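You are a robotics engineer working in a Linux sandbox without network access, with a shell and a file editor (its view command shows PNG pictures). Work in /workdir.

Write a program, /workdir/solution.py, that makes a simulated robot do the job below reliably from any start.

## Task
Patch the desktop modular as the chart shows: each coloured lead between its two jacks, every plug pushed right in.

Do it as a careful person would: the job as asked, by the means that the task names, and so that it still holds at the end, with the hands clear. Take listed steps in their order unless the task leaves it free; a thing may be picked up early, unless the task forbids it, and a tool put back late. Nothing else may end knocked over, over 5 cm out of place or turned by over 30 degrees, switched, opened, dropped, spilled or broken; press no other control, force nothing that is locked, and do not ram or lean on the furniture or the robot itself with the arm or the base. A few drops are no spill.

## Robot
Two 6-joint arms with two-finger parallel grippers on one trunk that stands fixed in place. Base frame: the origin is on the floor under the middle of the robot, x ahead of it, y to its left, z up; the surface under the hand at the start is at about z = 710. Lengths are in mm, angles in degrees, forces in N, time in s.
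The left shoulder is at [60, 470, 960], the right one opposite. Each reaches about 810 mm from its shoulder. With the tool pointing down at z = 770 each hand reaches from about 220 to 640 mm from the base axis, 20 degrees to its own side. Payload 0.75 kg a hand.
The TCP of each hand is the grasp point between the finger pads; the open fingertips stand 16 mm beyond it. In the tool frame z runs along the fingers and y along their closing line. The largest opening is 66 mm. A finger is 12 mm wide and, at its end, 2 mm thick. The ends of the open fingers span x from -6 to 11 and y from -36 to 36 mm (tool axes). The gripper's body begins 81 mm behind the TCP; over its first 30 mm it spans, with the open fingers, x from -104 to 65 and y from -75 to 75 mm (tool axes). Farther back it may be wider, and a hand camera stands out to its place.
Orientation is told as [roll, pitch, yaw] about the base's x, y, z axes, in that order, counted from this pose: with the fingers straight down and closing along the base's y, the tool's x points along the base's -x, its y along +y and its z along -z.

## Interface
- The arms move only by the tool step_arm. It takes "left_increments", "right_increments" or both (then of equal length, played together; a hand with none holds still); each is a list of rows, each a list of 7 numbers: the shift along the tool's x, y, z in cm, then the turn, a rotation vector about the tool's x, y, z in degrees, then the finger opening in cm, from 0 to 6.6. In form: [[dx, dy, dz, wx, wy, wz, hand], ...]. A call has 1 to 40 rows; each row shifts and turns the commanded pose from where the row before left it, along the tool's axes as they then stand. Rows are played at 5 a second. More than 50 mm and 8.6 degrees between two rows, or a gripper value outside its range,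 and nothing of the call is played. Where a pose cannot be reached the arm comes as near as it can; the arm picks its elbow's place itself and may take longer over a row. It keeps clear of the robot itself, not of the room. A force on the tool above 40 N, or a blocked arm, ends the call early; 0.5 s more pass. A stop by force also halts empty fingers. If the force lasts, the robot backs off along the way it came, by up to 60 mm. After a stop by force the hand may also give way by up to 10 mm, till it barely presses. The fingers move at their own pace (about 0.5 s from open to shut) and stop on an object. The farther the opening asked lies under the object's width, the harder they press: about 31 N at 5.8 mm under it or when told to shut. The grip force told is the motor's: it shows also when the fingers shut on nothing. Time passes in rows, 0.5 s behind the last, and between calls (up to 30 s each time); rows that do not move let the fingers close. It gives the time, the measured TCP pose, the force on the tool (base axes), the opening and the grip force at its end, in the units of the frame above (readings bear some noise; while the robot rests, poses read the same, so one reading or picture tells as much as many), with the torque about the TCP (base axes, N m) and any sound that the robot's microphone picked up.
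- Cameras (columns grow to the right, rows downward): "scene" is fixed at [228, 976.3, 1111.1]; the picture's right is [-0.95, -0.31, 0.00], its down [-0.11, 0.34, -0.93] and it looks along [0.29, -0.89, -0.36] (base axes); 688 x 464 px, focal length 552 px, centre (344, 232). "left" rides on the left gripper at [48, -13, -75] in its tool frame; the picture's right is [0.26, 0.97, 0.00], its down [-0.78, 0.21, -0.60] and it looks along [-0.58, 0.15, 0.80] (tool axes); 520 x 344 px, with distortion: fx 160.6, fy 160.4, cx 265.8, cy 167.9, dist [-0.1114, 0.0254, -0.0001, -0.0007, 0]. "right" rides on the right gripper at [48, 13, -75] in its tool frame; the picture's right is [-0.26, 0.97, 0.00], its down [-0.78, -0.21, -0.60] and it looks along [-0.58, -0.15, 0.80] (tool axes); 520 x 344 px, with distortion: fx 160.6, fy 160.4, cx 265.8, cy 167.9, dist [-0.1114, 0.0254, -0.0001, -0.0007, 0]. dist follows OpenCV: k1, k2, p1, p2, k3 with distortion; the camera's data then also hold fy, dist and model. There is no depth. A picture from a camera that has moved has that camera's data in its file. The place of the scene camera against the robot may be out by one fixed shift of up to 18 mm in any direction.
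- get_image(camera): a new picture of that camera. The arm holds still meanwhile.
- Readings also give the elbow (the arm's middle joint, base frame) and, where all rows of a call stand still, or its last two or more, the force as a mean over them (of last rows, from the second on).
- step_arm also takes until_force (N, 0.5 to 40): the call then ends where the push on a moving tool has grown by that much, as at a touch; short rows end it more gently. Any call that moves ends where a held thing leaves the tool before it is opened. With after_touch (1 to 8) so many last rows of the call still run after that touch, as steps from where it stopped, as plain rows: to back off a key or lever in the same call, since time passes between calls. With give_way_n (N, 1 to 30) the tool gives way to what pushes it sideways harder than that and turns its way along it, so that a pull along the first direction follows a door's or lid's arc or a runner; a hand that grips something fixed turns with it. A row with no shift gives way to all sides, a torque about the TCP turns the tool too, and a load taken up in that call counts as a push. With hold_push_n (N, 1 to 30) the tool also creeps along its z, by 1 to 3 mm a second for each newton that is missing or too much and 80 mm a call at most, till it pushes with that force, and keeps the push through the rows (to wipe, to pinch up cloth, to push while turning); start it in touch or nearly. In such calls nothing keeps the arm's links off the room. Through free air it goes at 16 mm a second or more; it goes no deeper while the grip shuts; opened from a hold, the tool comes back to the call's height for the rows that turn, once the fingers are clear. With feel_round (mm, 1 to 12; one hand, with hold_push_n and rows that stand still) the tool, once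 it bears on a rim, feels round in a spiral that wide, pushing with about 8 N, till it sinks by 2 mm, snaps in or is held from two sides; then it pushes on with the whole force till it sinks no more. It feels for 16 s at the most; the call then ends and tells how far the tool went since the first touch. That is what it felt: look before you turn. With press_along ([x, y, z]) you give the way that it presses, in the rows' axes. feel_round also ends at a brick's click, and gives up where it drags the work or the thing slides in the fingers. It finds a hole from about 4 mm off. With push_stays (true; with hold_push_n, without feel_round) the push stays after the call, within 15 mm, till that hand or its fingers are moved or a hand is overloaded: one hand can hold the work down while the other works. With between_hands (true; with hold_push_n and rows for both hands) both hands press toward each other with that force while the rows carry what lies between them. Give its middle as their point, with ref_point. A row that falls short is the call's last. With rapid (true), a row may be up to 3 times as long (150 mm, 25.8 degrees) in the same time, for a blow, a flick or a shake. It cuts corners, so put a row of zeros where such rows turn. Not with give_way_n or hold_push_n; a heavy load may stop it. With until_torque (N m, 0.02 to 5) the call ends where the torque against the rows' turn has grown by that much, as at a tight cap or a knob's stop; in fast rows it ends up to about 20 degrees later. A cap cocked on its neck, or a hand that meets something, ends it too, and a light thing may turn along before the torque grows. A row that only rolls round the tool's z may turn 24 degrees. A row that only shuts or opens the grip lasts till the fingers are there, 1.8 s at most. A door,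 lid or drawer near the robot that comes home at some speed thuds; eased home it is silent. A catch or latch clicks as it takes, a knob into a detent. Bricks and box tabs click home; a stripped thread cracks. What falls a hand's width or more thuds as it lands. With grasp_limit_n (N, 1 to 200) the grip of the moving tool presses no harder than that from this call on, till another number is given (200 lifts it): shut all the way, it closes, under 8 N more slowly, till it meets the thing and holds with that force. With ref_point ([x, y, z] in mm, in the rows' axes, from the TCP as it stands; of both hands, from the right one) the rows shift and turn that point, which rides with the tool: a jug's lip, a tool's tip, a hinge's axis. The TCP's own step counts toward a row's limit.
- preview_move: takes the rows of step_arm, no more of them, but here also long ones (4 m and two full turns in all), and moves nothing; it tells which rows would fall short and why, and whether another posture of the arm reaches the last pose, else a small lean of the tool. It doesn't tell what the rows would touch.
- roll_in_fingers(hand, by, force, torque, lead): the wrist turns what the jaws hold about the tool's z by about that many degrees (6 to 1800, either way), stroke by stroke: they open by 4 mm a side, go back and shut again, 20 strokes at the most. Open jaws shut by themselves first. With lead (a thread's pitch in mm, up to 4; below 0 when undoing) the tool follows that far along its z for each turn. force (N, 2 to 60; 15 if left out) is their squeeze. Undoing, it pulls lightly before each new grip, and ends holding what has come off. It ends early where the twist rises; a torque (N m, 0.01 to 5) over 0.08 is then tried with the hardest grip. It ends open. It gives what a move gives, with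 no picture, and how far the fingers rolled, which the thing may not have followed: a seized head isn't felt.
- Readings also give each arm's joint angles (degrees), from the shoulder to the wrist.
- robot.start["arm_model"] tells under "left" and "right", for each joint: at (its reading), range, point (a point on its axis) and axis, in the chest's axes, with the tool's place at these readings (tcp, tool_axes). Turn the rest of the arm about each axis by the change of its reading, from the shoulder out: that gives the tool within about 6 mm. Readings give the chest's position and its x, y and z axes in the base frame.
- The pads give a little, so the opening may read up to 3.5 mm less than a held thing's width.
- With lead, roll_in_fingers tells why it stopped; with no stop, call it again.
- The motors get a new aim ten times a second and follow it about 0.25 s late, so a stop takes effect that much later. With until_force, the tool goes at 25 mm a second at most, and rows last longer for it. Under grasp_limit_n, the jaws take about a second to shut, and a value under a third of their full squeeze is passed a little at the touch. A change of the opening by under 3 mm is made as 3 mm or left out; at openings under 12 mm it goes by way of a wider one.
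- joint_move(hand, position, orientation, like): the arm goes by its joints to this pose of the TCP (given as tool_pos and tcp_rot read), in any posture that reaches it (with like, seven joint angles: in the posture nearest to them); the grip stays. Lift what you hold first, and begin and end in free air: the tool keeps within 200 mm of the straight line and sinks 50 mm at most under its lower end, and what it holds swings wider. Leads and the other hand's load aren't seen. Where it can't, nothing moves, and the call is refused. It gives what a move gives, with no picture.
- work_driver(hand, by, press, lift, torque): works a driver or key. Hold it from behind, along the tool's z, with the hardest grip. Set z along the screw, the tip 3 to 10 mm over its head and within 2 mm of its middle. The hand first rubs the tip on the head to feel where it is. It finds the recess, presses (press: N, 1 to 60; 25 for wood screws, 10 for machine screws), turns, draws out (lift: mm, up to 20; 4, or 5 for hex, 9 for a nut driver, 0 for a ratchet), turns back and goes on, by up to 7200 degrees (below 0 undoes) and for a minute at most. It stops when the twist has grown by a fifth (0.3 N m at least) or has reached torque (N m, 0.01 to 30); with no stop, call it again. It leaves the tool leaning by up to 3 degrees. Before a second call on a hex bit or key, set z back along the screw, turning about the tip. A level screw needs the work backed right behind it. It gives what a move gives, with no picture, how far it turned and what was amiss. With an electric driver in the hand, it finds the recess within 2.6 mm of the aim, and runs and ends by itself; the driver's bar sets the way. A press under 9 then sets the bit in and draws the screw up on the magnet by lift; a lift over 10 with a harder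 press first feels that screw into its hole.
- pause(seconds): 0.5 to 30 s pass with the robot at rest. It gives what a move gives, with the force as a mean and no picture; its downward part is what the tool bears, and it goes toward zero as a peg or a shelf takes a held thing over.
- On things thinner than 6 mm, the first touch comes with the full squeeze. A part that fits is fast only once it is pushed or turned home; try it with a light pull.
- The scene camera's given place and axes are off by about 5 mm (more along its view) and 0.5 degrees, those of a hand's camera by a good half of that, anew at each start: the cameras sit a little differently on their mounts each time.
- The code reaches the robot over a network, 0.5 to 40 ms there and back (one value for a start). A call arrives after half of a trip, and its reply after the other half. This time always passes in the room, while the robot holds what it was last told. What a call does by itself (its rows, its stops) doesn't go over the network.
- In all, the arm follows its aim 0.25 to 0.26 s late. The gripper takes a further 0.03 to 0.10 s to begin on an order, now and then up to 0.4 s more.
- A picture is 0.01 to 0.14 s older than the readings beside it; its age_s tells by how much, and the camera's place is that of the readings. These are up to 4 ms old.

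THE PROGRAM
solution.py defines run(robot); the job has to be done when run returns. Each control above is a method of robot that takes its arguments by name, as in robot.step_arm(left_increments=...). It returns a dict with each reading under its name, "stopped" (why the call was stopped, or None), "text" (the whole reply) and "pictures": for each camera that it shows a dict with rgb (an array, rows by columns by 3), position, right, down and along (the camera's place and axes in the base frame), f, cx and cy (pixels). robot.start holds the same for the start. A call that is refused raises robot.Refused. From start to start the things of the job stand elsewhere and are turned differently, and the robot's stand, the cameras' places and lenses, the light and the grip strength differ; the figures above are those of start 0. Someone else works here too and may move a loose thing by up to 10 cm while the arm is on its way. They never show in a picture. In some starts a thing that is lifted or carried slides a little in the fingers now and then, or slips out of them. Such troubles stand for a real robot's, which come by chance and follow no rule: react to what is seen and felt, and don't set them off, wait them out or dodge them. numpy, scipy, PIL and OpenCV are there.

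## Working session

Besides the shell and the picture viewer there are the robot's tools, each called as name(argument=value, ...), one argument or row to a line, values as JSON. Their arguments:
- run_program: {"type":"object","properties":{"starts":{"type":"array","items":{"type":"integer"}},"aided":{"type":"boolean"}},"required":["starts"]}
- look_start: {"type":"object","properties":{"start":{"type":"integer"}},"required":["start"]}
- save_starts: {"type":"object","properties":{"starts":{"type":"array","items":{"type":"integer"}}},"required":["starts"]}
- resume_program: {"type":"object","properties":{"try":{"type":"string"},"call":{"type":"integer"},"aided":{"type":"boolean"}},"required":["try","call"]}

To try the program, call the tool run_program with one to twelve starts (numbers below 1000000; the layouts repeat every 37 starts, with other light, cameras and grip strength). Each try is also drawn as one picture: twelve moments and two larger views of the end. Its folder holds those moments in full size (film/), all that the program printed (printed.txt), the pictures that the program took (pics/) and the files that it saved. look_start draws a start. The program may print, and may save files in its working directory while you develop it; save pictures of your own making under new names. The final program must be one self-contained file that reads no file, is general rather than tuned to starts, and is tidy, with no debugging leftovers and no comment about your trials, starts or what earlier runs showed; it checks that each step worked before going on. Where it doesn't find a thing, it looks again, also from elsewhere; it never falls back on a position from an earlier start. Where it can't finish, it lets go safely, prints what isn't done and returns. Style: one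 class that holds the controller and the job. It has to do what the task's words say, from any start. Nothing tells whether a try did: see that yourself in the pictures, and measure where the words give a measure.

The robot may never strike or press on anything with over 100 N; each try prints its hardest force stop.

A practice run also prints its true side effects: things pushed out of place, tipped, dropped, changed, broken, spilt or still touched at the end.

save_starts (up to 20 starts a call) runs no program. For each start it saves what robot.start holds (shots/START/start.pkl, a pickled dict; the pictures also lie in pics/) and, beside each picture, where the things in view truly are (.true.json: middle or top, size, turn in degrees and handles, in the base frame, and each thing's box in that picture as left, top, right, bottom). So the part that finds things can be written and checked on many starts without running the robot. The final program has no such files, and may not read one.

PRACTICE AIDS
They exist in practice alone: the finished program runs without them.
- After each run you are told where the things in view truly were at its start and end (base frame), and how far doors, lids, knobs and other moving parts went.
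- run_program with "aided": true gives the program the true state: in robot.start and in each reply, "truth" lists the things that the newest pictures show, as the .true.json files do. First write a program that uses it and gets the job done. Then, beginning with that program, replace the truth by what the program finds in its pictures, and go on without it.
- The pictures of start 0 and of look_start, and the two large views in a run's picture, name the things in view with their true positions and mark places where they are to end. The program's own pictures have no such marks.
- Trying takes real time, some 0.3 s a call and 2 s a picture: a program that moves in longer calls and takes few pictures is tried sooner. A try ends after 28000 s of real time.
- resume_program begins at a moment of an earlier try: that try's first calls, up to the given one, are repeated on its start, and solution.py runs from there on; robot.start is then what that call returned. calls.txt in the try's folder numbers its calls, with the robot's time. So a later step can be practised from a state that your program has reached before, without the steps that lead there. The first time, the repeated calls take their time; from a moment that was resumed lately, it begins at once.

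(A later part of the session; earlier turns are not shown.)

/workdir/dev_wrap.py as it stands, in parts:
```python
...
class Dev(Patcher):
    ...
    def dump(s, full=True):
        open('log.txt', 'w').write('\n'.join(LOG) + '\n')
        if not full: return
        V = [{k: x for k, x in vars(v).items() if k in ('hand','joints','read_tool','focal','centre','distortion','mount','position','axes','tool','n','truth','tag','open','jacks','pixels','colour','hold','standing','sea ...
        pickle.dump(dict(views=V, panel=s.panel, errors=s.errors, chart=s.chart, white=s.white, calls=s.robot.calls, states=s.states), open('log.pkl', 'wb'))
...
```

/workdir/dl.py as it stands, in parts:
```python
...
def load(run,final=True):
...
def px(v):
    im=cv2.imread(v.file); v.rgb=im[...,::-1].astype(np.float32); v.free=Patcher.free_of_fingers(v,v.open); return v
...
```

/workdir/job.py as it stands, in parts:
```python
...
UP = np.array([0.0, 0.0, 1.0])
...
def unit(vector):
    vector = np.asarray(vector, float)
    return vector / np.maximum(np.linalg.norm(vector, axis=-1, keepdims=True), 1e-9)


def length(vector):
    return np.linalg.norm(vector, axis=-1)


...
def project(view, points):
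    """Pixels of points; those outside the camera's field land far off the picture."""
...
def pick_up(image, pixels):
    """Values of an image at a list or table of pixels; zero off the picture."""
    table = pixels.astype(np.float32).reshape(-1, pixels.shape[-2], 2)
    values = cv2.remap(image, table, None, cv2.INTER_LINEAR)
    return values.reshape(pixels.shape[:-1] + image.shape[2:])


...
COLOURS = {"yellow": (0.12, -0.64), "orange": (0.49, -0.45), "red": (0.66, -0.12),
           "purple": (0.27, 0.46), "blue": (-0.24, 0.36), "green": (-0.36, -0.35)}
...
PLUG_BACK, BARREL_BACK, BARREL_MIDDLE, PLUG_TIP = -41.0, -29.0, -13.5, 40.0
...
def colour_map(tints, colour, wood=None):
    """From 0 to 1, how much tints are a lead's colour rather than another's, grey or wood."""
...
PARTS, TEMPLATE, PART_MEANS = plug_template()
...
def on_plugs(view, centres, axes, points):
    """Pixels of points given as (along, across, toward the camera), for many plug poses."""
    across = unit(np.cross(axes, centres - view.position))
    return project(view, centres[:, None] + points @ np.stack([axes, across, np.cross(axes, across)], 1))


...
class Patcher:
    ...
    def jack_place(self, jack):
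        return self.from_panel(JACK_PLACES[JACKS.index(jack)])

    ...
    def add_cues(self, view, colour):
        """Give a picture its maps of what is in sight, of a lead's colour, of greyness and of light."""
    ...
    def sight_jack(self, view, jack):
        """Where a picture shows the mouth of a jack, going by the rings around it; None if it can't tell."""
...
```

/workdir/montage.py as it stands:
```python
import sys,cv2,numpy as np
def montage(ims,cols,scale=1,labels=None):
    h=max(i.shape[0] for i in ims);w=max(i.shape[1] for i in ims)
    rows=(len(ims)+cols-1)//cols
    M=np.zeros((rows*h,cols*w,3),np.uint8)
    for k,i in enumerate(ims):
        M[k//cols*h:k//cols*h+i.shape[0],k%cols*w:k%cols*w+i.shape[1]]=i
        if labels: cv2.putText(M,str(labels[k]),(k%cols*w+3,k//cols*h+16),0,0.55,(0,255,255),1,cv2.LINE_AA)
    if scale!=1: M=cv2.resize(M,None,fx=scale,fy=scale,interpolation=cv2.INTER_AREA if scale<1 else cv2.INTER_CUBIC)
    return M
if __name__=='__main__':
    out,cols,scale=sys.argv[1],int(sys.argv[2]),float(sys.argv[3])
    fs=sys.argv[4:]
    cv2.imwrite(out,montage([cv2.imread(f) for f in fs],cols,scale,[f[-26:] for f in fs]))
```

```bash
cd /workdir; cp -r src src_run036; python3 lg.py 036_start202 780 2000 | cut -c1-700; grep -n "(0, 2)" runs/036_start202/log.txt | tail -12 | cut -c1-200
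```

```text
push31:12SNAP M31@0.4/30 
797 ora: R36 50 m1.2>50 M20@0.9/19 push32:7SNAP M31@0.5/30 
820 gre: R45 [516,-357 y39] m1.4>51HOIST C46,-0 C46,-0 hoist[507,-388] T-2 s2:1 T-2,-5 s9:1 s16:5 W =51 
876 gre: R45 [515,-447 y-59] m1.4>40 C46,-4 T-2 s9:2 s17~8 W =40 
914 gre: R36 51 m1.6>02 M17@0.9/17 pull-6:-7 forget (5, 1) -> None T-5 s9:1 s18:6 M19@0.0/18 unseen s27~9 W =02 
952 gre: R46 40 m1.4>40 M19@0.8/18 push31~21SNAP M30@0.8/30 
975 gre: L36 02 m1.4>02 M26@0.9/26 push31~24SNAP M30@0.6/28 
1003 pur: R45 [565,-320 y-8] m1.4>51HOIST C47,0 C47,1 hoist[507,-388] T-1,-4 s7:1 s14:5 W =51 
1053 pur: R33 [477,-358 y-43] m0.9>42 C32,1 T-2 s8:1 s12:1 M19@0.4/15 unseen s20~10 W =42 
1097 pur: R36 51 m1.5>51 M16@0.8/15 push30:9SNAP M30@0.7/30 
1118 pur: R36 42 m1.6>42 OOR M20@0.9/19 push31:12SNAP M31@0.5/30 M32@0.8/30 M32@0.9 M30@0.7/30 M29@0.8/30 M24@0.8/30 M30@0.9/30 M35@0.5 M30@0.8/28 M34@0.1/30 M32@0.9/30 M26@0.6/30 M31@0.2/30 M30@0.9/30 M29@0.3 M28@0.7/30 M35@0.8/30 M28@0.5/30 M35@0.2 M29@0.2/30 M26@0.4 M34@0.3/30 M23@0.7 M32@0.2/30 M24@0.2 M28@0.4/30 M30@0.9/30 refind[448,-48,744,0]T M32@0.7 inspect 
BAD green (0, 2) [407.0, 112.0, 756.0] 1 
TRUE OK 9 believed 12
248:669  measure_standing (0, 2)[(767, 2)] -> (18.00, 0.89)
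254:675  plan_move  -> grasp(right tilt 36 (0, 2) m 0.8) to (5, 0)
255:679  measure_standing (0, 2)[(766, 1)] -> (19.00, 0.86)
259:690  forget (0, 2) -> None
339:914  plan_move  -> grasp(right tilt 36 (5, 1) m 1.6) to (0, 2)
350:940  enter_jack (0, 2) q [ 70.  62.  57. -66.  43.  95.] -> ([405.8 106.9 742.8], 17.78)
355:952  deliver  -> (0, 2)
365:975  plan_move  -> grasp(left tilt 36 (0, 2) m 1.4) to (0, 2)
366:984  measure_standing (0, 2)[(758, 1)] -> (25.93, 0.86)
371:1002  measure_standing (0, 2)[(756, 1)] -> (29.50, 0.58)
433:1148  measure_standing (0, 2)[(756, 1)] -> (29.50, 0.82)
455:BAD green (0, 2) [407.0, 112.0, 756.0] 1
```

```bash
cd /workdir && cat t_snap.py; grep -h "BAD" runs/03[3-6]*/log.txt | grep "756\|757" 
```

```text
import re,glob,collections,numpy as np
S=[];M=collections.defaultdict(list)
for f in sorted(glob.glob('runs/03[45]_start*/log.txt')):
    L=open(f).read().split('\n'); run=f[5:8]+'_'+f.split('start')[1][:3]; jack=None
    for i,l in enumerate(L):
        m=re.search(r'plan_move .* to \((\d), (\d)\)',l)
        if m: jack=f'({m[1]}, {m[2]})'
        if ' slide 37' in l and 'SNAP' in l:
            st=re.findall(r'(-?\d+)[:~](-?\d+)\(',l)
            z=None
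            for k in L[i+1:]:
                m=re.search(r'measure_standing '+re.escape(jack)+r'\[\((\d+)',k)
                if m: z=int(m[1]); break
            S.append((max(int(x[1]) for x in st),int(st[-1][0])-int(st[-2][0]) if len(st)>1 else 9,z,run,l.split()[0],jack))
        m=re.search(r'^(\d+)  measure_standing \(\d, \d\)\[\((\d+), \d+\)\] -> \(([\d.]+), ([-\d.]+)',l)
        if m:
            prev=[k for k in L[max(i-8,0):i] if 'plan_move' in k or 'slide' in k or 'measure_st' in k or 'enter_j' in k]
            nxt=L[i+1] if i+1<len(L) else ''
            kind='far' if prev and prev[-1].startswith(m[1]+' ') and 'measure' in prev[-1] or nxt.startswith(m[1]+'  measure') else 'post' if prev and 'SNAP' in prev[-1] else 'face' if prev and 'plan_move' in prev[-1] else 'other'
            M[kind].append((784-int(m[2]),float(m[3]),float(m[4])))
for lo,hi in ((0,12),(12,16),(16,20),(20,23),(23,26),(26,40)):
    s=[x for x in S if lo<=x[0]<hi]; print(lo,hi,len(s),collections.Counter(x[2] for x in s))
print([x for x in S if x[2] and x[2]>754])
for k,v in M.items():
    v=np.array(v); print(k,len(v),'clearness pct',np.percentile(v[:,2],[10,25,50,75]).round(2))
    for lo,hi in ((.3,.5),(.5,.65),(.65,.8),(.8,2)):
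        for name,sel in (('home',v[:,0]>=29),('stall',(v[:,0]>=24)&(v[:,0]<29))):
            w=v[sel&(v[:,2]>=lo)&(v[:,2]<hi)]; e=w[:,1]-w[:,0]
            if len(w): print('  ',lo,name,len(w),'err',np.percentile(e,[0,10,50,90,100]).round(1))
BAD orange (5, 0) [501.0, -147.0, 756.0] 0
BAD blue (3, 2) [390.0, -26.0, 757.0] 75
BAD orange (3, 2) [362.0, -22.0, 756.0] 1
BAD orange (1, 0) [449.0, 101.0, 756.0] 0
BAD green (0, 2) [407.0, 112.0, 756.0] 1
```

```bash
cd /workdir && grep -l "756.0\] [01]$" runs/03[3-6]*/log.txt; sed -n 350,372p runs/036_start202/log.txt | cut -c1-330; grep -n "measure_standing.*(75[567], " runs/03[3-6]*/log.txt | cut -c1-120; sed -i 's/03\[45\]_start/03[4-9]_start/' t_snap.py; python3 t_snap.py | head -8
```

```text
runs/034_start112/log.txt
runs/034_start130/log.txt
runs/035_start168/log.txt
runs/036_start202/log.txt
940  enter_jack (0, 2) q [ 70.  62.  57. -66.  43.  95.] -> ([405.8 106.9 742.8], 17.78)
941  measure_standing (4, 0)[(766, 0)] -> (19.31, 0.00)
941  shows_plug  -> False
945  slide 19 18:1(-0.1,0.4) 18:4(0.0,0.8) 18:6(0.0,0.7) 27~9(-0.9,-0.5)
949  is_caught  -> True
952  deliver  -> (0, 2)
952 ==== green  t 2643 cpu 90 rss 434
952  plan_move  -> grasp(right tilt 46 (4, 0) m 1.4) to (4, 0)
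957  measure_standing (4, 0)[(766, 1)] -> (19.31, 0.84)
961  close_on 12.5 tilt 46.2 pad [0.4 0.  7.2] -> 12.50
961  grip_standing  -> [ 488.8 -140.7  744.1]
968    heard snap
968  slide 37 19:1(0.4,0.1) 20:6(0.8,0.3) 21~8(0.2,-0.4) 21:9(0.3,0.0) 23~15(0.4,-0.1) 23:15(0.6,-0.1) 31~21(-1.1,-0.6) SNAP
974  measure_standing (4, 0)[(754, 0)] -> (30.50, 0.79)
975 ==== green  t 2749 cpu 91 rss 434
975  plan_move  -> grasp(left tilt 36 (0, 2) m 1.4) to (0, 2)
984  measure_standing (0, 2)[(758, 1)] -> (25.93, 0.86)
989  close_on 11.8 tilt 35.5 pad [ 2.2 -0.   7.4] -> 11.80
989  grip_standing  -> [407.4 107.6 744.5]
996    heard snap
996  slide 37 26:1(-0.1,0.4) 26~7(0.2,0.2) 27~11(-0.1,-0.2) 27~13(0.0,-0.3) 28~17(-0.2,-0.3) 29~20(-0.6,-0.1) 31~24(-0.8,-0.0) SNAP
1002  measure_standing (0, 2)[(756, 1)] -> (29.50, 0.58)
1003 ==== purple  t 2845 cpu 92 rss 434
runs/034_start112/log.txt:406:1140  measure_standing (0, 1)[(755, 0)] -> (30.50, 0.78)
runs/034_start112/log.txt:409:1140  measure_standing (3, 1)[(755, 0)] -> (33.00, 0.73)
runs/034_start112/log.txt:414:1140  measure_standing (5, 0)[(756, 0)] -> (28.50, 0.48)
runs/034_start112/log.txt:420:1146  measure_standing (5, 0)[(756, 0)] -> (26.50, 0.75)
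runs/034_start112/log.txt:421:1153  measure_standing (5, 0)[(756, 0)] -> (27.00, 0.61)
runs/034_start112/log.txt:422:1158  measure_standing (5, 0)[(756, 0)] -> (30.00, 0.80)
runs/034_start115/log.txt:489:1317  measure_standing (3, 1)[(757, 0)] -> (28.50, 0.43)
runs/034_start115/log.txt:505:1338  measure_standing (1, 0)[(755, 1)] -> (29.50, 0.78)
runs/034_start115/log.txt:506:1338  measure_standing (3, 2)[(755, 1)] -> (31.00, 0.43)
runs/034_start115/log.txt:514:1347  measure_standing (3, 2)[(755, 1)] -> (30.50, 0.91)
runs/034_start117/log.txt:560:1495  measure_standing (4, 2)[(755, 0)] -> (29.50, 0.83)
runs/034_start117/log.txt:564:1495  measure_standing (2, 2)[(755, 1)] -> (29.00, 0.89)
runs/034_start117/log.txt:565:1495  measure_standing (1, 0)[(755, 1)] -> (32.00, 0.68)
runs/034_start120/log.txt:50:169  measure_standing (1, 0)[(757, 0)] -> (27.50, 0.87)
runs/034_start120/log.txt:546:1486  measure_standing (3, 1)[(755, 0)] -> (30.50, 0.89)
runs/034_start120/log.txt:547:1486  measure_standing (5, 1)[(755, 0)] -> (28.00, 0.71)
runs/034_start120/log.txt:550:1486  measure_standing (0, 2)[(755, 0)] -> (30.50, 0.80)
runs/034_start120/log.txt:552:1486  measure_standing (2, 2)[(755, 1)] -> (30.50, 0.90)
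runs/034_start120/log.txt:553:1486  measure_standing (1, 0)[(755, 0)] -> (34.50, 0.75)
runs/034_start122/log.txt:434:1187  measure_standing (3, 0)[(757, 0)] -> (27.00, 0.65)
runs/034_start122/log.txt:547:1509  measure_standing (4, 2)[(755, 0)] -> (31.00, 0.91)
runs/034_start122/log.txt:551:1509  measure_standing (2, 2)[(755, 0)] -> (30.50, 0.79)
runs/034_start122/log.txt:552:1509  measure_standing (1, 0)[(755, 0)] -> (35.00, 0.74)
runs/034_start123/log.txt:688:1611  measure_standing (0, 1)[(755, 0)] -> (32.00, 0.78)
runs/034_start123/log.txt:693:1611  measure_standing (4, 2)[(755, 0)] -> (29.50, 0.27)
runs/034_start123/log.txt:695:1611  measure_standing (0, 2)[(755, 0)] -> (29.50, 0.84)
runs/034_start123/log.txt:696:1611  measure_standing (5, 0)[(755, 0)] -> (23.00, 0.25)
runs/034_start123/log.txt:702:1616  measure_standing (4, 2)[(755, 0)] -> (30.50, 0.87)
runs/034_start123/log.txt:704:1616  measure_standing (5, 0)[(755, 0)] -> (27.00, 0.73)
runs/034_start123/log.txt:706:1623  measure_standing (5, 0)[(755, 0)] -> (35.00, -0.00)
runs/034_start123/log.txt:707:1628  measure_standing (5, 0)[(755, 0)] -> (33.00, 0.30)
runs/034_start123/log.txt:708:1634  measure_standing (5, 0)[(755, 0)] -> (23.00, 0.00)
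runs/034_start123/log.txt:709:1640  measure_standing (5, 0)[(755, 0)] -> (26.00, 0.78)
runs/034_start123/log.txt:710:1645  measure_standing (5, 0)[(755, 0)] -> (29.00, 0.63)
runs/034_start130/log.txt:639:1674  measure_standing (3, 2)[(756, 1)] -> (29.00, 0.85)
runs/034_start133/log.txt:473:1313  measure_standing (4, 0)[(755, 1)] -> (23.00, 0.23)
runs/034_start133/log.txt:475:1313  measure_standing (3, 1)[(755, 1)] -> (30.50, 0.85)
runs/034_start133/log.txt:479:1313  measure_standing (0, 2)[(755, 0)] -> (30.50, 0.83)
runs/034_start133/log.txt:481:1313  measure_standing (2, 2)[(755, 0)] -> (27.00, 0.81)
runs/034_start133/log.txt:487:1324  measure_standing (4, 0)[(755, 1)] -> (28.00, 0.62)
runs/034_start133/log.txt:490:1324  measure_standing (2, 2)[(755, 0)] -> (30.00, 0.93)
runs/034_start145/log.txt:492:1233  measure_standing (3, 1)[(756, 1)] -> (28.00, 0.60)
runs/034_start145/log.txt:502:1268  measure_standing (3, 1)[(755, 1)] -> (31.00, 0.77)
runs/034_start145/log.txt:504:1268  measure_standing (4, 2)[(755, 1)] -> (31.00, 0.92)
runs/034_start145/log.txt:507:1268  measure_standing (5, 0)[(755, 0)] -> (25.50, 0.60)
runs/034_start145/log.txt:515:1275  measure_standing (5, 0)[(755, 0)] -> (29.50, 0.65)
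runs/035_start172/log.txt:247:732  measure_standing (2, 2)[(757, 1)] -> (27.00, 0.80)
runs/035_start172/log.txt:256:777  measure_standing (2, 2)[(757, 1)] -> (29.00, 0.68)
runs/035_start173/log.txt:427:1098  measure_standing (5, 0)[(757, 0)] -> (7.34, 0.00)
runs/035_start173/log.txt:434:1113  measure_standing (5, 0)[(757, 0)] -> (19.34, 0.66)
runs/035_start174/log.txt:417:1193  measure_standing (5, 0)[(757, 1)] -> (26.50, 0.85)
runs/035_start176/log.txt:58:187  measure_standing (0, 1)[(757, 1)] -> (27.50, 0.59)
runs/035_start176/log.txt:420:1138  measure_standing (4, 2)[(757, 0)] -> (27.00, 0.92)
runs/035_start176/log.txt:450:1248  measure_standing (2, 2)[(757, 1)] -> (29.00, 0.78)
runs/036_start185/log.txt:205:612  measure_standing (3, 1)[(755, 1)] -> (30.00, 0.53)
runs/036_start185/log.txt:449:1322  measure_standing (3, 1)[(755, 0)] -> (31.00, 0.90)
runs/036_start190/log.txt:335:883  measure_standing (3, 1)[(757, 1)] -> (26.00, 0.45)
runs/036_start190/log.txt:346:917  measure_standing (3, 1)[(757, 0)] -> (27.00, 0.90)
runs/036_start201/log.txt:384:1017  measure_standing (0, 2)[(757, 1)] -> (27.00, 0.61)
runs/036_start201/log.txt:387:1024  measure_standing (0, 2)[(757, 1)] -> (27.00, 0.79)
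runs/036_start202/log.txt:371:1002  measure_standing (0, 2)[(756, 1)] -> (29.50, 0.58)
runs/036_start202/log.txt:433:1148  measure_standing (0, 2)[(756, 1)] -> (29.50, 0.82)
runs/036_start208/log.txt:386:1052  measure_standing (4, 0)[(757, 1)] -> (26.50, 0.74)
0 12 153 Counter({754: 111, None: 28, 755: 13, 756: 1})
12 16 134 Counter({754: 94, None: 31, 755: 9})
16 20 86 Counter({754: 68, None: 15, 755: 2, 756: 1})
20 23 23 Counter({754: 12, None: 8, 755: 3})
23 26 15 Counter({754: 11, 759: 1, None: 1, 757: 1, 756: 1})
26 40 2 Counter({754: 1, 758: 1})
[(10, 5, 755, '034_112', '165', '(0, 1)'), (18, 6, 756, '034_112', '523', '(5, 0)'), (18, 2, 755, '034_112', '1111', '(3, 1)'), (14, 3, 755, '034_115', '125', '(1, 0)'), (12, 2, 755, '034_115', '684', '(3, 2)'), (7, 2, 755, '034_117', '211', '(4, 2)'), (21, 3, 755, '034_117', '302', '(1, 0)'), (9, 1, 755, '034_117', '1488', '(2, 2)'), (10, 0, 755, '034_120', '193', '(1, 0)'), (9, 6, 755, '034_120', '391', '(0, 2)'), (13, 1, 755, '034_120', '1149', '(3, 1)'), (15, 3, 755, '034_120', '1167', '(2, 2)'), (16, 3, 755, '034_120', '1460', '(5, 1)'), (14, 10, 755, '034_122', '174', '(1, 0)'), (11, 4, 755, '034_122', '350', '(4, 2)'), (9, 4, 755, '034_122', '1437', '(2, 2)'), (9, 3, 755, '034_123', '175', '(0, 1)'), (15, 6, 755, '034_123', '306', '(4, 2)'), (8, 2, 755, '034_123', '468', '(0, 2)'), (12, 3, 755, '034_123', '728', '(5, 0)'), (5, 0, 756, '034_130', '895', '(3, 2)'), (15, 8, 755, '034_133', '516', '(4, 0)'), (20, 4, 755, '034_133', '541', '(0, 2)'), (11, 4, 755, '034_133', '692', '(3, 1)'), (15, 3, 755, '034_133', '715', '(2, 2)'), (8, 2, 755, '034_145', '165', '(4, 2)'), (24, 1, 759, '034_145', '496', '(0, 2)'), (9, 4, 755, '034_145', '820', '(5, 0)'), (7, 1, 755, '034_145', '1257', '(3, 1)'), (28, 2, 758, '035_172', '263',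 '(0, 1)'), (24, 1, 757, '035_176', '181', '(0, 1)'), (20, 2, 755, '036_185', '606', '(3, 1)'), (24, 2, 756, '036_202', '996', '(0, 2)')]
other 243 clearness pct [0.   0.02 0.38 0.71]
```

```bash
cd /workdir && cat t_bad.py | head -20; python3 t_bad.py 036_start203 190 | cut -c1-420
```

```text
import sys,subprocess,re
# only the moves with trouble
for run in sys.argv[1:]:
    run=run if 'start' in run else LAST.split('_')[0]+'_start'+run; LAST=run
    L=subprocess.run(['python3','lg.py',run],capture_output=True,text=True).stdout.split('\n'); print('==',run,L[0])
    for l in L[1:]:
        if re.search('FAIL|SNAG|FORCE|LAY|NO MOVE|STOP|heard|SWEEP|BAD|ASTRAY',l) or re.search(r' \d\d m\S+HOIST',l) or re.search(r'push\S+\d W',l):
            l=re.sub(r'( travelFAIL){2,}',' travelFAIL*',l); l=re.sub(r'( M\d+@[-\d.]+(/\d+)?){4,}',' M..',l); l=re.sub(r' (s\d+[:~]\d+|W[-\d.]+/[\d.]+|forget \(\d, \d\) -> None)','',l); print(l[:420])
== 036_start203 P[407,-1,743,-1] 
56 yel: L45 [583,279 y-1] m1.2>01HOIST C46,1 C47,2 hoist[436,346] T-1,-1,-0,1,1,1,1,1 enterFAIL C45,2 inspect_hold T-3 W =01 
138 yel: L33 [412,347 y57] m1.0>10 C35,-1 T-2 M14@0.9/14 seen push26:20 W M31@0.7/24 =10 
285 red: R33 [407,-382 y-85] m1.2>30 CABLE take_looseFAIL 
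295 red: R36 50 m1.6>50HOIST M15@0.9 pull-3:-5 C35,-0 hoist[458,-334] T-4 W =50 
373 red: R36 50 m1.5>12 M14@0.8 pull-4~-7 T2,2,2,2,2,2,2,2 enterFAIL C22,2 inspect_hold hoverFAIL enterFAIL C21,2 inspect_hold T-1,-1,-1,-1,-3 W =50 
611 blu: L33 [472,370 y56] m1.2>31 CABLE take_looseFAIL 
619 blu: L36 02 m1.6>02HOIST M14@0.9/15 pull3~-7 C33,-0 hoist[456,346] refind[417,6,744,0]T T1,0,0,-0,-0,-0,-0,-0 enterFAIL C25,-1 inspect_hold T1,0,0,0,0,0,-0,-0 enterFAIL C17,-1 inspect_hold T1 clear_mouth T1,0,1,1,-1 W =02 
836 blu: L36 02 m0.9>22 M14@0.7/14 strain13 strain19 guideFAIL(-5,-0,-8) gripFAIL take_standingFAIL 
848 blu: L36 02 m0.9>22 M14@0.9/14 pull-0:-1 T-0,-1,-1,-1,-1,-1,-2,-2 enterFAIL C19,-2 inspect_hold hoverFAIL enterFAIL C21,-2 inspect_hold T2 clear_mouth T0,1,1,1,1,-1 W =02 
1038 blu: R36 31 m1.5>31 M14@0.0 width0.0 gripFAIL 
1054 blu: R36 31 m1.4>31 M15@0.0 width0.0 gripFAIL 
1064 blu: R36 22 m1.6>51HOIST M19@0.8/20 FORCE pull10:-20 pull-2:-1 C34,-0 hoist[458,-334] T0,-3 W =51 refind[417,6,744,0]T 
1132 blu: R45 [543,-319 y23] m1.3>31 take_looseFAIL 
1267 ora: L36 00 m1.4>42 M16@0.9/16 pull3:-1 T-2 T-1,-1,-1,-1,-1,-1,-1 enterFAIL C29,-2(p0.8 m0.5 e0.9) inspect_hold T-1,-3 W =42 
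1484 gre: L36 52 m1.1>02HOIST M19@0.7/18 pull-5~-7 C32,-2 hoist[496,346] T0 clear_mouth T-0,-0,-0,-2 W =02 
1597 gre: R54 21 m1.4>40 FORCE SNAG[381,30,867] M11@0.9/11 pull-8~-10 T-2 T-0,-0,-0,-3 W M7@0.0/14 unseen W =40 FORCE SNAG[437,-107,824] refind[417,6,744,0]T 
1735 pur: R33 [655,-269 y-15] m1.0>NoneHOIST C34,1 C35,-1 hoist[498,-334] LAY[437,-334,720] 
1774 pur: R33 [456,-317 y-6] m1.0>NoneHOIST C33,0 C34,0 hoist[498,-334] LAY[480,-334,716] 
1808 pur: R33 [480,-333 y0] m0.9>NoneHOIST C34,0 C34,1 hoist[498,-334] LAY[517,-332,716] 
1843 pur: R33 [517,-332 y0] m0.8>NoneHOIST C34,1 C34,1 hoist[498,-334] LAY[562,-332,730] 
1875 pur: R33 [554,-297 y7 r-10] m0.6>NoneHOIST C33,2 C33,1 hoist[498,-334] LAY[442,-292,716] 
1912 pur: R33 [442,-290 y-2] m1.0>NoneHOIST C34,1 C34,1 hoist[498,-334] LAY[600,-334,716] 
1950 pur: R33 [599,-334 y-1] m0.8>NoneHOIST C34,2 C33,2 hoist[498,-334] LAY[479,-294,716] 
1985 pur: R33 [478,-295 y-1] m0.9>NoneHOIST C33,0 C33,0 hoist[498,-334] LAY[519,-294,716] 
2020 pur: R33 [517,-295 y0] m0.9>NoneHOIST C33,1 C33,1 hoist[498,-334] LAY[558,-294,717] 
2056 pur: R33 [557,-295 y-2] m0.9>NoneHOIST C33,1 C34,0 hoist[498,-334] LAY[439,-258,716] 
2092 pur: R33 [439,-257 y-2] m1.0>NoneHOIST FORCE width19.8 take_looseFAIL refind[417,6,744,0]T 
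2114 pur: R33 [459,-315 y-4 r-10] m0.8>NoneHOIST C33,-0 C33,-0 hoist[498,-334] LAY[597,-294,716] 
== 036_start190 P[479,-57,744,1] OOR 
113 yel: L40 [469,279 y43] m1.3>10 CABLE take_looseFAIL 
121 yel: L36 01 m1.5>01HOIST M18@0.9/16 pull-8~-12 C32,-2 hoist[494,288] T-1,-2,1,1,1,1,1,0 enterFAIL C31,-4 inspect_hold T-4 W =01 
387 red: R45 [530,-378 y2] m1.3>30 C47,10 C47,10 inspect_hold LAY[477,-392,716] 
606 blu: L45 [485,288 y-11] m1.4>22 C43,16 C43,16 inspect_hold LAY[454,287,717] 
638 blu: L40 [453,285 y5] m1.3>22 CABLE take_looseFAIL 
644 blu: R36 02 m1.2>52HOIST M15@0.7/16 pull-37~-17 C29,0 hoist[514,-392] T-4 W =52 
690 blu: R33 [563,-419 y-57] m1.2>31 C35,-0 strain20 SNAG[552,-394,782] travelFAIL* hoverFAIL enterFAIL travelFAIL* inspect_hold travelFAIL* LAY[568,-415,722] refind[484,-53,744,2]T 
720 blu: R54 52 m1.6>52HOIST M16@0.8/16 pull-3:-1 C51,-1 hoist[514,-392] T-2 W =52 
857 blu: R36 31 m1.2>31 M14@0.8/15 push29~22 W M26@0.5/27 
908 blu: R54 31 m0.2>31 M27@0.9/27 T5 SWEEP+-0[19.9 3. 20.9] push30~9SNAP M30@0.8/30 
1170 gre: R45 [573,-352 y-13] m1.4>40 C49,3(p0.9 m0.5 e0.9) C49,3 inspect_hold T-1,-0 guideFAIL(2,4,4) enterFAIL C46,2 inspect_hold T-1,-5 W =40 
1242 gre: R36 51 m1.6>02 M17@0.9/16 pull-12:-15 C34,-1 inspect_hold strain14 guideFAIL(6,9,14) hoverFAIL enterFAIL C31,0 inspect_hold strain12 strain14 strain14 guideFAIL(3,8,10) hoverFAIL enterFAIL C31,-0 inspect_hold OOR T-2 W =51 
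1597 red: L62 12 m1.0>12 M23@0.7 T4 SWEEP+-20[-7.1 1.9 23.4] push26~27 W 
1644 red: L46 12 m0.9>12 refind[484,-53,744,2]T M28@0.8 SWEEP-180[-17.8 -3.3 27.6] push29~27 W 
1683 red: R46 12 m0.5>12 refind[484,-53,744,2]T M29@0.7 T3 STOP:and): the held thing left the tool; the commanded pose  SWEEP+30[18.6 0.2 21.2] push33:25 W refind[484,-53,744,2]T 
1739 red: R46 12 m0.6>12 refind[484,-53,744,2]T M30@0.8 SWEEP--160[-18.1  6.4 25.9] FORCE push35~29 refind[484,-53,744,2]T 
1782 red: L36 12 m1.2>12 M30@0.7 width14.4 FORCE push34~28 M29@0.7 refind[484,-53,744,2]T M.. inspect 
```

```bash
cd /workdir && python3 lg.py 036_start190 1540 2000 | cut -c1-600; grep -n "measure_standing (1, 2)" runs/036_start190/log.txt | cut -c1-100; python3 lg.py 036_start203 2100 2600 | cut -c1-400; cat t_w.py
```

```text
M30@0.7/30 
1543 pur: R36 42 m1.6>42 M21@0.8/21 push30~12SNAP M30@0.6/30 M30@0.6/30 M23@0.8 M30@0.9/30 M30@0.8/30 M23@0.7/30 M30@0.8/30 M26@0.5 M32@0.9/30 M32@0.8/30 M28@0.8/30 M32@0.8/30 M32@0.7/30 M29@0.7 M30@0.9/30 M26@0.7 M30@0.8 M28@0.7 M30@0.8/30 inspect 
1597 red: L62 12 m1.0>12 M23@0.7 T4 SWEEP+-20[-7.1 1.9 23.4] push26~27 W 
1644 red: L46 12 m0.9>12 refind[484,-53,744,2]T M28@0.8 SWEEP-180[-17.8 -3.3 27.6] push29~27 W 
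1683 red: R46 12 m0.5>12 refind[484,-53,744,2]T M29@0.7 T3 STOP:and): the held thing left the tool; the commanded pose  SWEEP+30[18.6 0.2 21.2] push33:25 W refind[484,-53,744,2]T 
1739 red: R46 12 m0.6>12 refind[484,-53,744,2]T M30@0.8 SWEEP--160[-18.1  6.4 25.9] FORCE push35~29 refind[484,-53,744,2]T 
1782 red: L36 12 m1.2>12 M30@0.7 width14.4 FORCE push34~28 M29@0.7 refind[484,-53,744,2]T M34@0.6/30 M32@0.7 M30@0.8/30 M30@0.8/30 M24@0.7/30 M30@0.9/30 M27@0.5 M31@0.9/30 M31@0.7/30 M28@0.8/30 M29@0.8/30 M31@0.7/30 M30@0.9/30 M30@0.8 M30@0.8/30 inspect 
TRUE OK 10 believed 12
178:529  measure_standing (1, 2)[] -> (30.00, 0.63)
584:1570  measure_standing (1, 2)[] -> (23.00, 0.76)
595:1577  measure_standing (1, 2)[] -> (29.00, 0.72)
599:1588  measure_standing (1, 2)[] -> (28.00, 0.66)
605:1604  measure_standing (1, 2)[] -> (23.00, 0.73)
615:1654  measure_standing (1, 2)[] -> (28.20, 0.79)
624:1699  measure_standing (1, 2)[] -> (29.00, 0.73)
637:1750  measure_standing (1, 2)[] -> (30.50, 0.75)
647:1786  measure_standing (1, 2)[] -> (30.50, 0.72)
653:1805  measure_standing (1, 2)[] -> (29.00, 0.74)
656:1815  measure_standing (1, 2)[] -> (32.00, 0.69)
FORCE width19.8 take_looseFAIL refind[417,6,744,0]T 
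2114 pur: R33 [459,-315 y-4 r-10] m0.8>NoneHOIST C33,-0 C33,-0 hoist[498,-334] LAY[597,-294,716] 
2156 blu: R36 51 m1.5>22 M15@0.9/15 pull-6~-13 forget (5, 1) -> None C33,-0 inspect_hold T-1,0,-2 s8:1 s17~9 M15@0.1/15 unseen s18~10 W =22 
2206 blu: R54 31 m0.9>31 M14@0.8/16 strain13 strain14 strain14 push26:3SNAP 
2232 blu: R36 22 m1.6>22 M20@0.8/19 push31:16SNAP M32@0.4/30 
2255 pur: R40 [577,-338 y-40] m1.2>51HOIST C40,0 C40,1 hoist[498,-334] T-1,-2,-1,-3 s9:1 s14:2 W =51 
2309 pur: R33 [438,-341 y-60 r10] m0.8>42 C33,0 T-3 s7:1 s13:5 M15@0.8/15 seen push31~23SNAP M30@0.7/30 =42 
2359 pur: R36 51 m1.4>51 M15@0.7/15 push31:11SNAP M30@0.6/30 M30@0.8/30 M30@0.8 M23@0.5/30 M30@0.7/30 M23@0.7/30 M32@0.7/30 M29@0.8 M28@0.8/30 M32@0.7/30 M32@0.5/30 M35@0.5/30 M31@0.6/30 M28@0.8/30 M30@0.9/30 M31@0.9/30 M32@0.9/30 M34@0.5/30 M28@0.4/30 M24@0.1/30 M29@0.6/30 M31@0.8/30 inspect 
TRUE OK 10 believed 12
import sys
from dl import *
ims=[];lab=[]
for a in sys.argv[1:]:
    run,n=a.split(':'); run=run if 'start' in run else LAST.split('_')[0]+'_start'+run
    if run!=globals().get('LAST'): b,V=load(run); LAST=run
    v=min(V,key=lambda v:abs(v.n-int(n))); px(v)
    im=(255*(v.rgb[...,::-1]/255)**0.7).astype(np.uint8)[::-1,::-1].copy() if v.tool[1][2,0]<-0.2 else (255*(v.rgb[...,::-1]/255)**0.7).astype(np.uint8).copy()
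    ims.append(im[:, 60:460]); lab.append(f'{run[9:]}:{v.n} {v.tag[:8]}')
cv2.imwrite('v.png',montage(ims,3,1,lab))
```

```bash
cd /workdir && cat t_z.py; sed -n 170,179p runs/036_start190/log.txt | cut -c1-250
```

```text
import sys
from dl import *
# RUN:n:JK -> zoom on the foot of a standing plug
ims=[];lab=[]
for a in sys.argv[1:]:
    run,n,j=a.split(':'); run=run if 'start' in run else LAST.split('_')[0]+'_start'+run
    if run!=globals().get('LAST'): b,V=load(run); LAST=run; ST=b.log['states']
    v=min((v for v in V if v.n>=int(n)),key=lambda v:v.n); px(v); b.panel=ST[min([k for k in ST if k>=v.n] or [max(ST)])]['panel']; J=(int(j[0]),int(j[1]))
    m=b.sight_jack(v,J); P=(b.jack_place(J) if m is None else m)+[0,0,8]
    z=unit(P-v.position); x=unit(np.cross(z,UP)); y=np.cross(z,x); s=np.linspace(-25,25,240)
    g=P+s[None,:,None]*x+s[:,None,None]*y
    im=pick_up(v.rgb,project(v,g))[...,::-1]; ims.append((255*(np.clip(im,0,255)/255)**0.65).astype(np.uint8).copy())
    T=[t['centre'][2] for t in tplugs(v) if length((np.array(t['centre'])-b.jack_place(J))[:2])<30]
    lab.append(f'{run[9:]}:{v.n} {j} z{T[0] if T else 0:.0f} d{length(P-v.position):.0f}')
cv2.imwrite('v.png',montage(ims,5,1,lab))
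510  T [ 0.1 -0.  -5.4]
511  slide 7 8:1(-0.2,-0.7)
514  slide 12 9:1(0.1,0.1) 10:6(-0.1,0.4) 17~8(-1.8,0.6)
514  enter_jack (1, 2) q [ 65.  52.  81.  87. -38. -58.] -> ([439.4  39.5 743.3], 16.55)
515  measure_standing (3, 0)[] -> (15.50, 0.61)
515  shows_plug  -> True
523    heard snap
523  slide 37 17:1(-0.6,1.5) 17:5(-0.6,1.5) 18~7(-0.7,1.3) 18~10(-0.3,1.6) 18~13(-1.0,1.6) 19~17(-0.7,1.7) 24~19(-2.2,1.1) 28:19(-1.8,1.6) SNAP
529  measure_standing (1, 2)[] -> (30.00, 0.63)
530  deliver  -> (1, 2)
```

```bash
cd /workdir && python3 - <<'E'
import sys
from dl import *
b,V=load('036_start190'); ST=b.log['states']; ims=[];lab=[]
for n in (529,1570,1577,1588,1604,1654,1699,1750,1786,1805):
    v=min((v for v in V if v.n>=n),key=lambda v:v.n); px(v); b.panel=ST[min([k for k in ST if k>=v.n] or [max(ST)])]['panel']; J=(1,2)
    m=b.sight_jack(v,J); P0=(b.jack_place(J) if m is None else m); P=P0+[0,0,22]
    z=unit(P-v.position); x=unit(np.cross(z,UP)); y=np.cross(z,x); s=np.linspace(-38,38,250)
    g=P+s[None,:,None]*x+s[:,None,None]*y
    im=pick_up(v.rgb,project(v,g))[...,::-1]; im=(255*(np.clip(im,0,255)/255)**0.65).astype(np.uint8).copy()
    for h in (0,8.5,39):
        q=P0+h*UP; d=q-v.position; q=v.position+d*((P-v.position)@z)/(d@z); u,w=(q-P)@x,(q-P)@y
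        for sx in(-1,1): cv2.circle(im,(int((u+sx*10+38)/76*250),int((w+38)/76*250)),1,(0,255,0),-1)
    ims.append(im); lab.append(f'{v.n} d{length(P-v.position):.0f} {len(v.jacks)} {np.round(P0-b.jack_place(J),1)}')
cv2.imwrite('v.png',montage(ims,5,1,lab))
E
```

```text
(no output)
```

View /workdir/v.png

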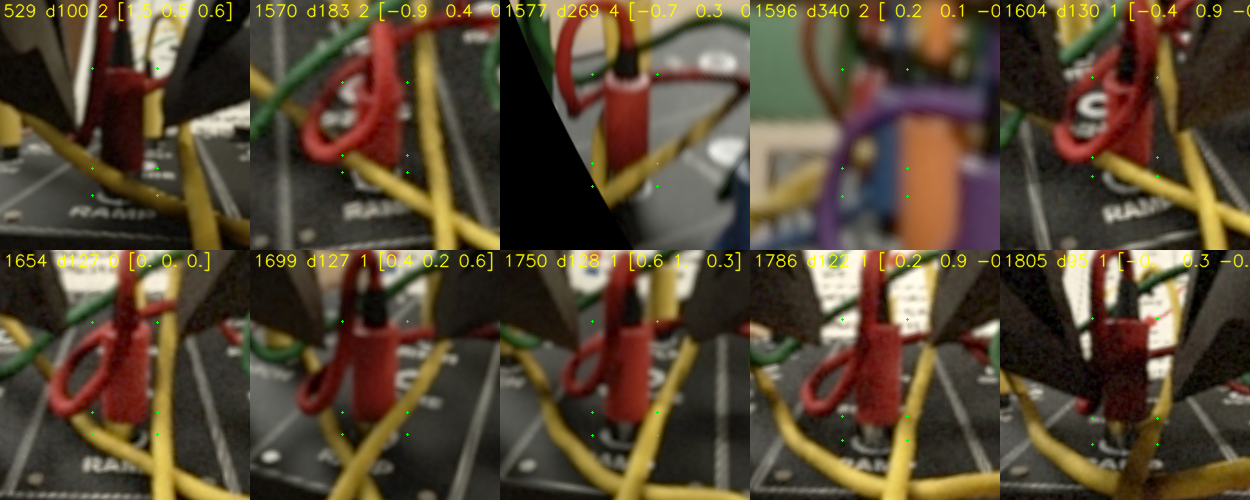

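```bash
cd /workdir && cat > t_ms.py <<'E'
from dl import *
import glob,re
# collect rectified strips of standing plugs with their true depth
rows=[]
for run in sorted(glob.glob('runs/03[456]_start*'))[int(sys.argv[1])::2]:
    run=run[5:]; b,V=load(run); ST=b.log['states']; log=open(f'runs/{run}/log.txt').read(); W={v.n:v for v in V}; last=None
    for m in re.finditer(r'(\d+)  measure_standing \((\d), (\d)\)\[\((\d+), (\d+)\)\] -> \(([\d.]+), ([-\d.]+)\)\n(.*)',log):
        n,J,z=int(m[1]),(int(m[2]),int(m[3])),int(m[4]); v=W.get(n)
        if v is None or z>762 or int(m[5])>4 or 'shows_plug' in m[8] or J not in v.standing: continue
        if last is not v:
            if last:
                for k in('rgb','free','cues','tints'): vars(last).pop(k,None)
            px(v); last=v
        pan=[x for x in re.finditer(r'(\d+)  refind_panel \[(.*?)\]',log) if int(x[1])<n]
        b.panel=ST[max([k for k in ST if k<=n])]['panel'].copy()
        if pan and int(pan[-1][1])>max(k for k in ST if k<=n): b.panel=np.array(pan[-1][2].split(),float)
        mouth=b.sight_jack(v,J)
        if mouth is None: continue
        across=unit(np.cross(UP,mouth-v.position)); toward=np.cross(UP,across); toward*=np.sign(toward@(v.position-mouth))
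        xs=np.arange(-12,12.1,1.0); hs=np.arange(-4,62.1,0.5); r=np.sqrt(np.maximum(49-xs**2,0))
        g=mouth+hs[:,None,None]*UP+(xs[:,None]*across+r[:,None]*toward)[None]
        b.add_cues(v,v.standing[J]); pix=project(v,g)
        cen=mouth+(PLUG_TIP-(30+np.arange(-7,5.1,0.5))[:,None])*UP; P=on_plugs(v,cen,np.tile(-UP,(len(cen),1)),TEMPLATE)
        rows.append(dict(run=run,n=n,J=J,true=784-z,tag=v.tag,colour=v.standing[J],old=(float(m[6]),float(m[7])),dist=length(mouth-v.position),elev=np.degrees(np.arcsin(unit(v.position-mouth-20*UP)[2])),
                         wood=v.wood,cues=pick_up(v.cues,pix),tints=pick_up(v.tints,pix),tc=pick_up(v.cues,P),tt=pick_up(v.tints,P),rgb=pick_up(v.rgb,pix)))
pickle.dump(rows,open(f'ms{sys.argv[1]}.pkl','wb')); print(len(rows))
E
(python3 t_ms.py 0 & python3 t_ms.py 1; wait)
cat > t_ms2.py <<'E'
from dl import *
R=pickle.load(open('ms0.pkl','rb'))+pickle.load(open('ms1.pkl','rb'))
D=30+np.arange(-7,5.1,0.5)
def measure(r,mask):
    v=r['tc']; free=v[...,0].copy()
    if mask:
        f=np.max([colour_map(r['tt'],c) for c in COLOURS if c!=r['colour']],0); free=free*(1-np.clip((f-v[...,1]-0.1)*mask,0,1))
    s=free@PART_MEANS; p=dict(zip(PARTS,((v[...,1]*free)@PART_MEANS/(s+1e-3)).T)); s0=dict(zip(PARTS,(v[...,0]@PART_MEANS).T)); s=dict(zip(PARTS,s.T))
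    sc=s0['barrel']*(p['barrel']-0.33*p['collar']-0.33*p['relief']); k=sc.argmax()
    return D[k],s['barrel'][k]*(p['barrel'][k]-0.5*p['by barrel'][k])
if __name__=='__main__':
  for mask in(0,3):
    for name,sel in(('near',lambda r:r['dist']<150),('far',lambda r:r['dist']>=150)):
        for nm,lo,hi in(('home',29,40),('stall',22,28)):
            M=[measure(r,mask) for r in R if sel(r) and lo<=r['true']<hi]; C=[d for d,c in M if c>0.5]
            print(mask,name,nm,len(M),len(C),np.histogram(C,[0,26,27.3,28.3,29.3,29.8,30.3,33,40])[0])
E
python3 t_ms2.py
```

```text
277
309
0 near home 236 165 [  0   0   0   4  14  25 115   7]
0 near stall 70 64 [19 34  6  4  0  0  1  0]
0 far home 269 226 [ 28   7  15  11  13  21 114  17]
0 far stall 6 4 [2 1 1 0 0 0 0 0]
3 near home 236 151 [  0   0   0   3  13  25 105   5]
3 near stall 70 62 [17 29  7  6  1  0  2  0]
3 far home 269 214 [ 19   4   7  15  14  20 111  24]
3 far stall 6 4 [2 0 1 0 1 0 0 0]
```

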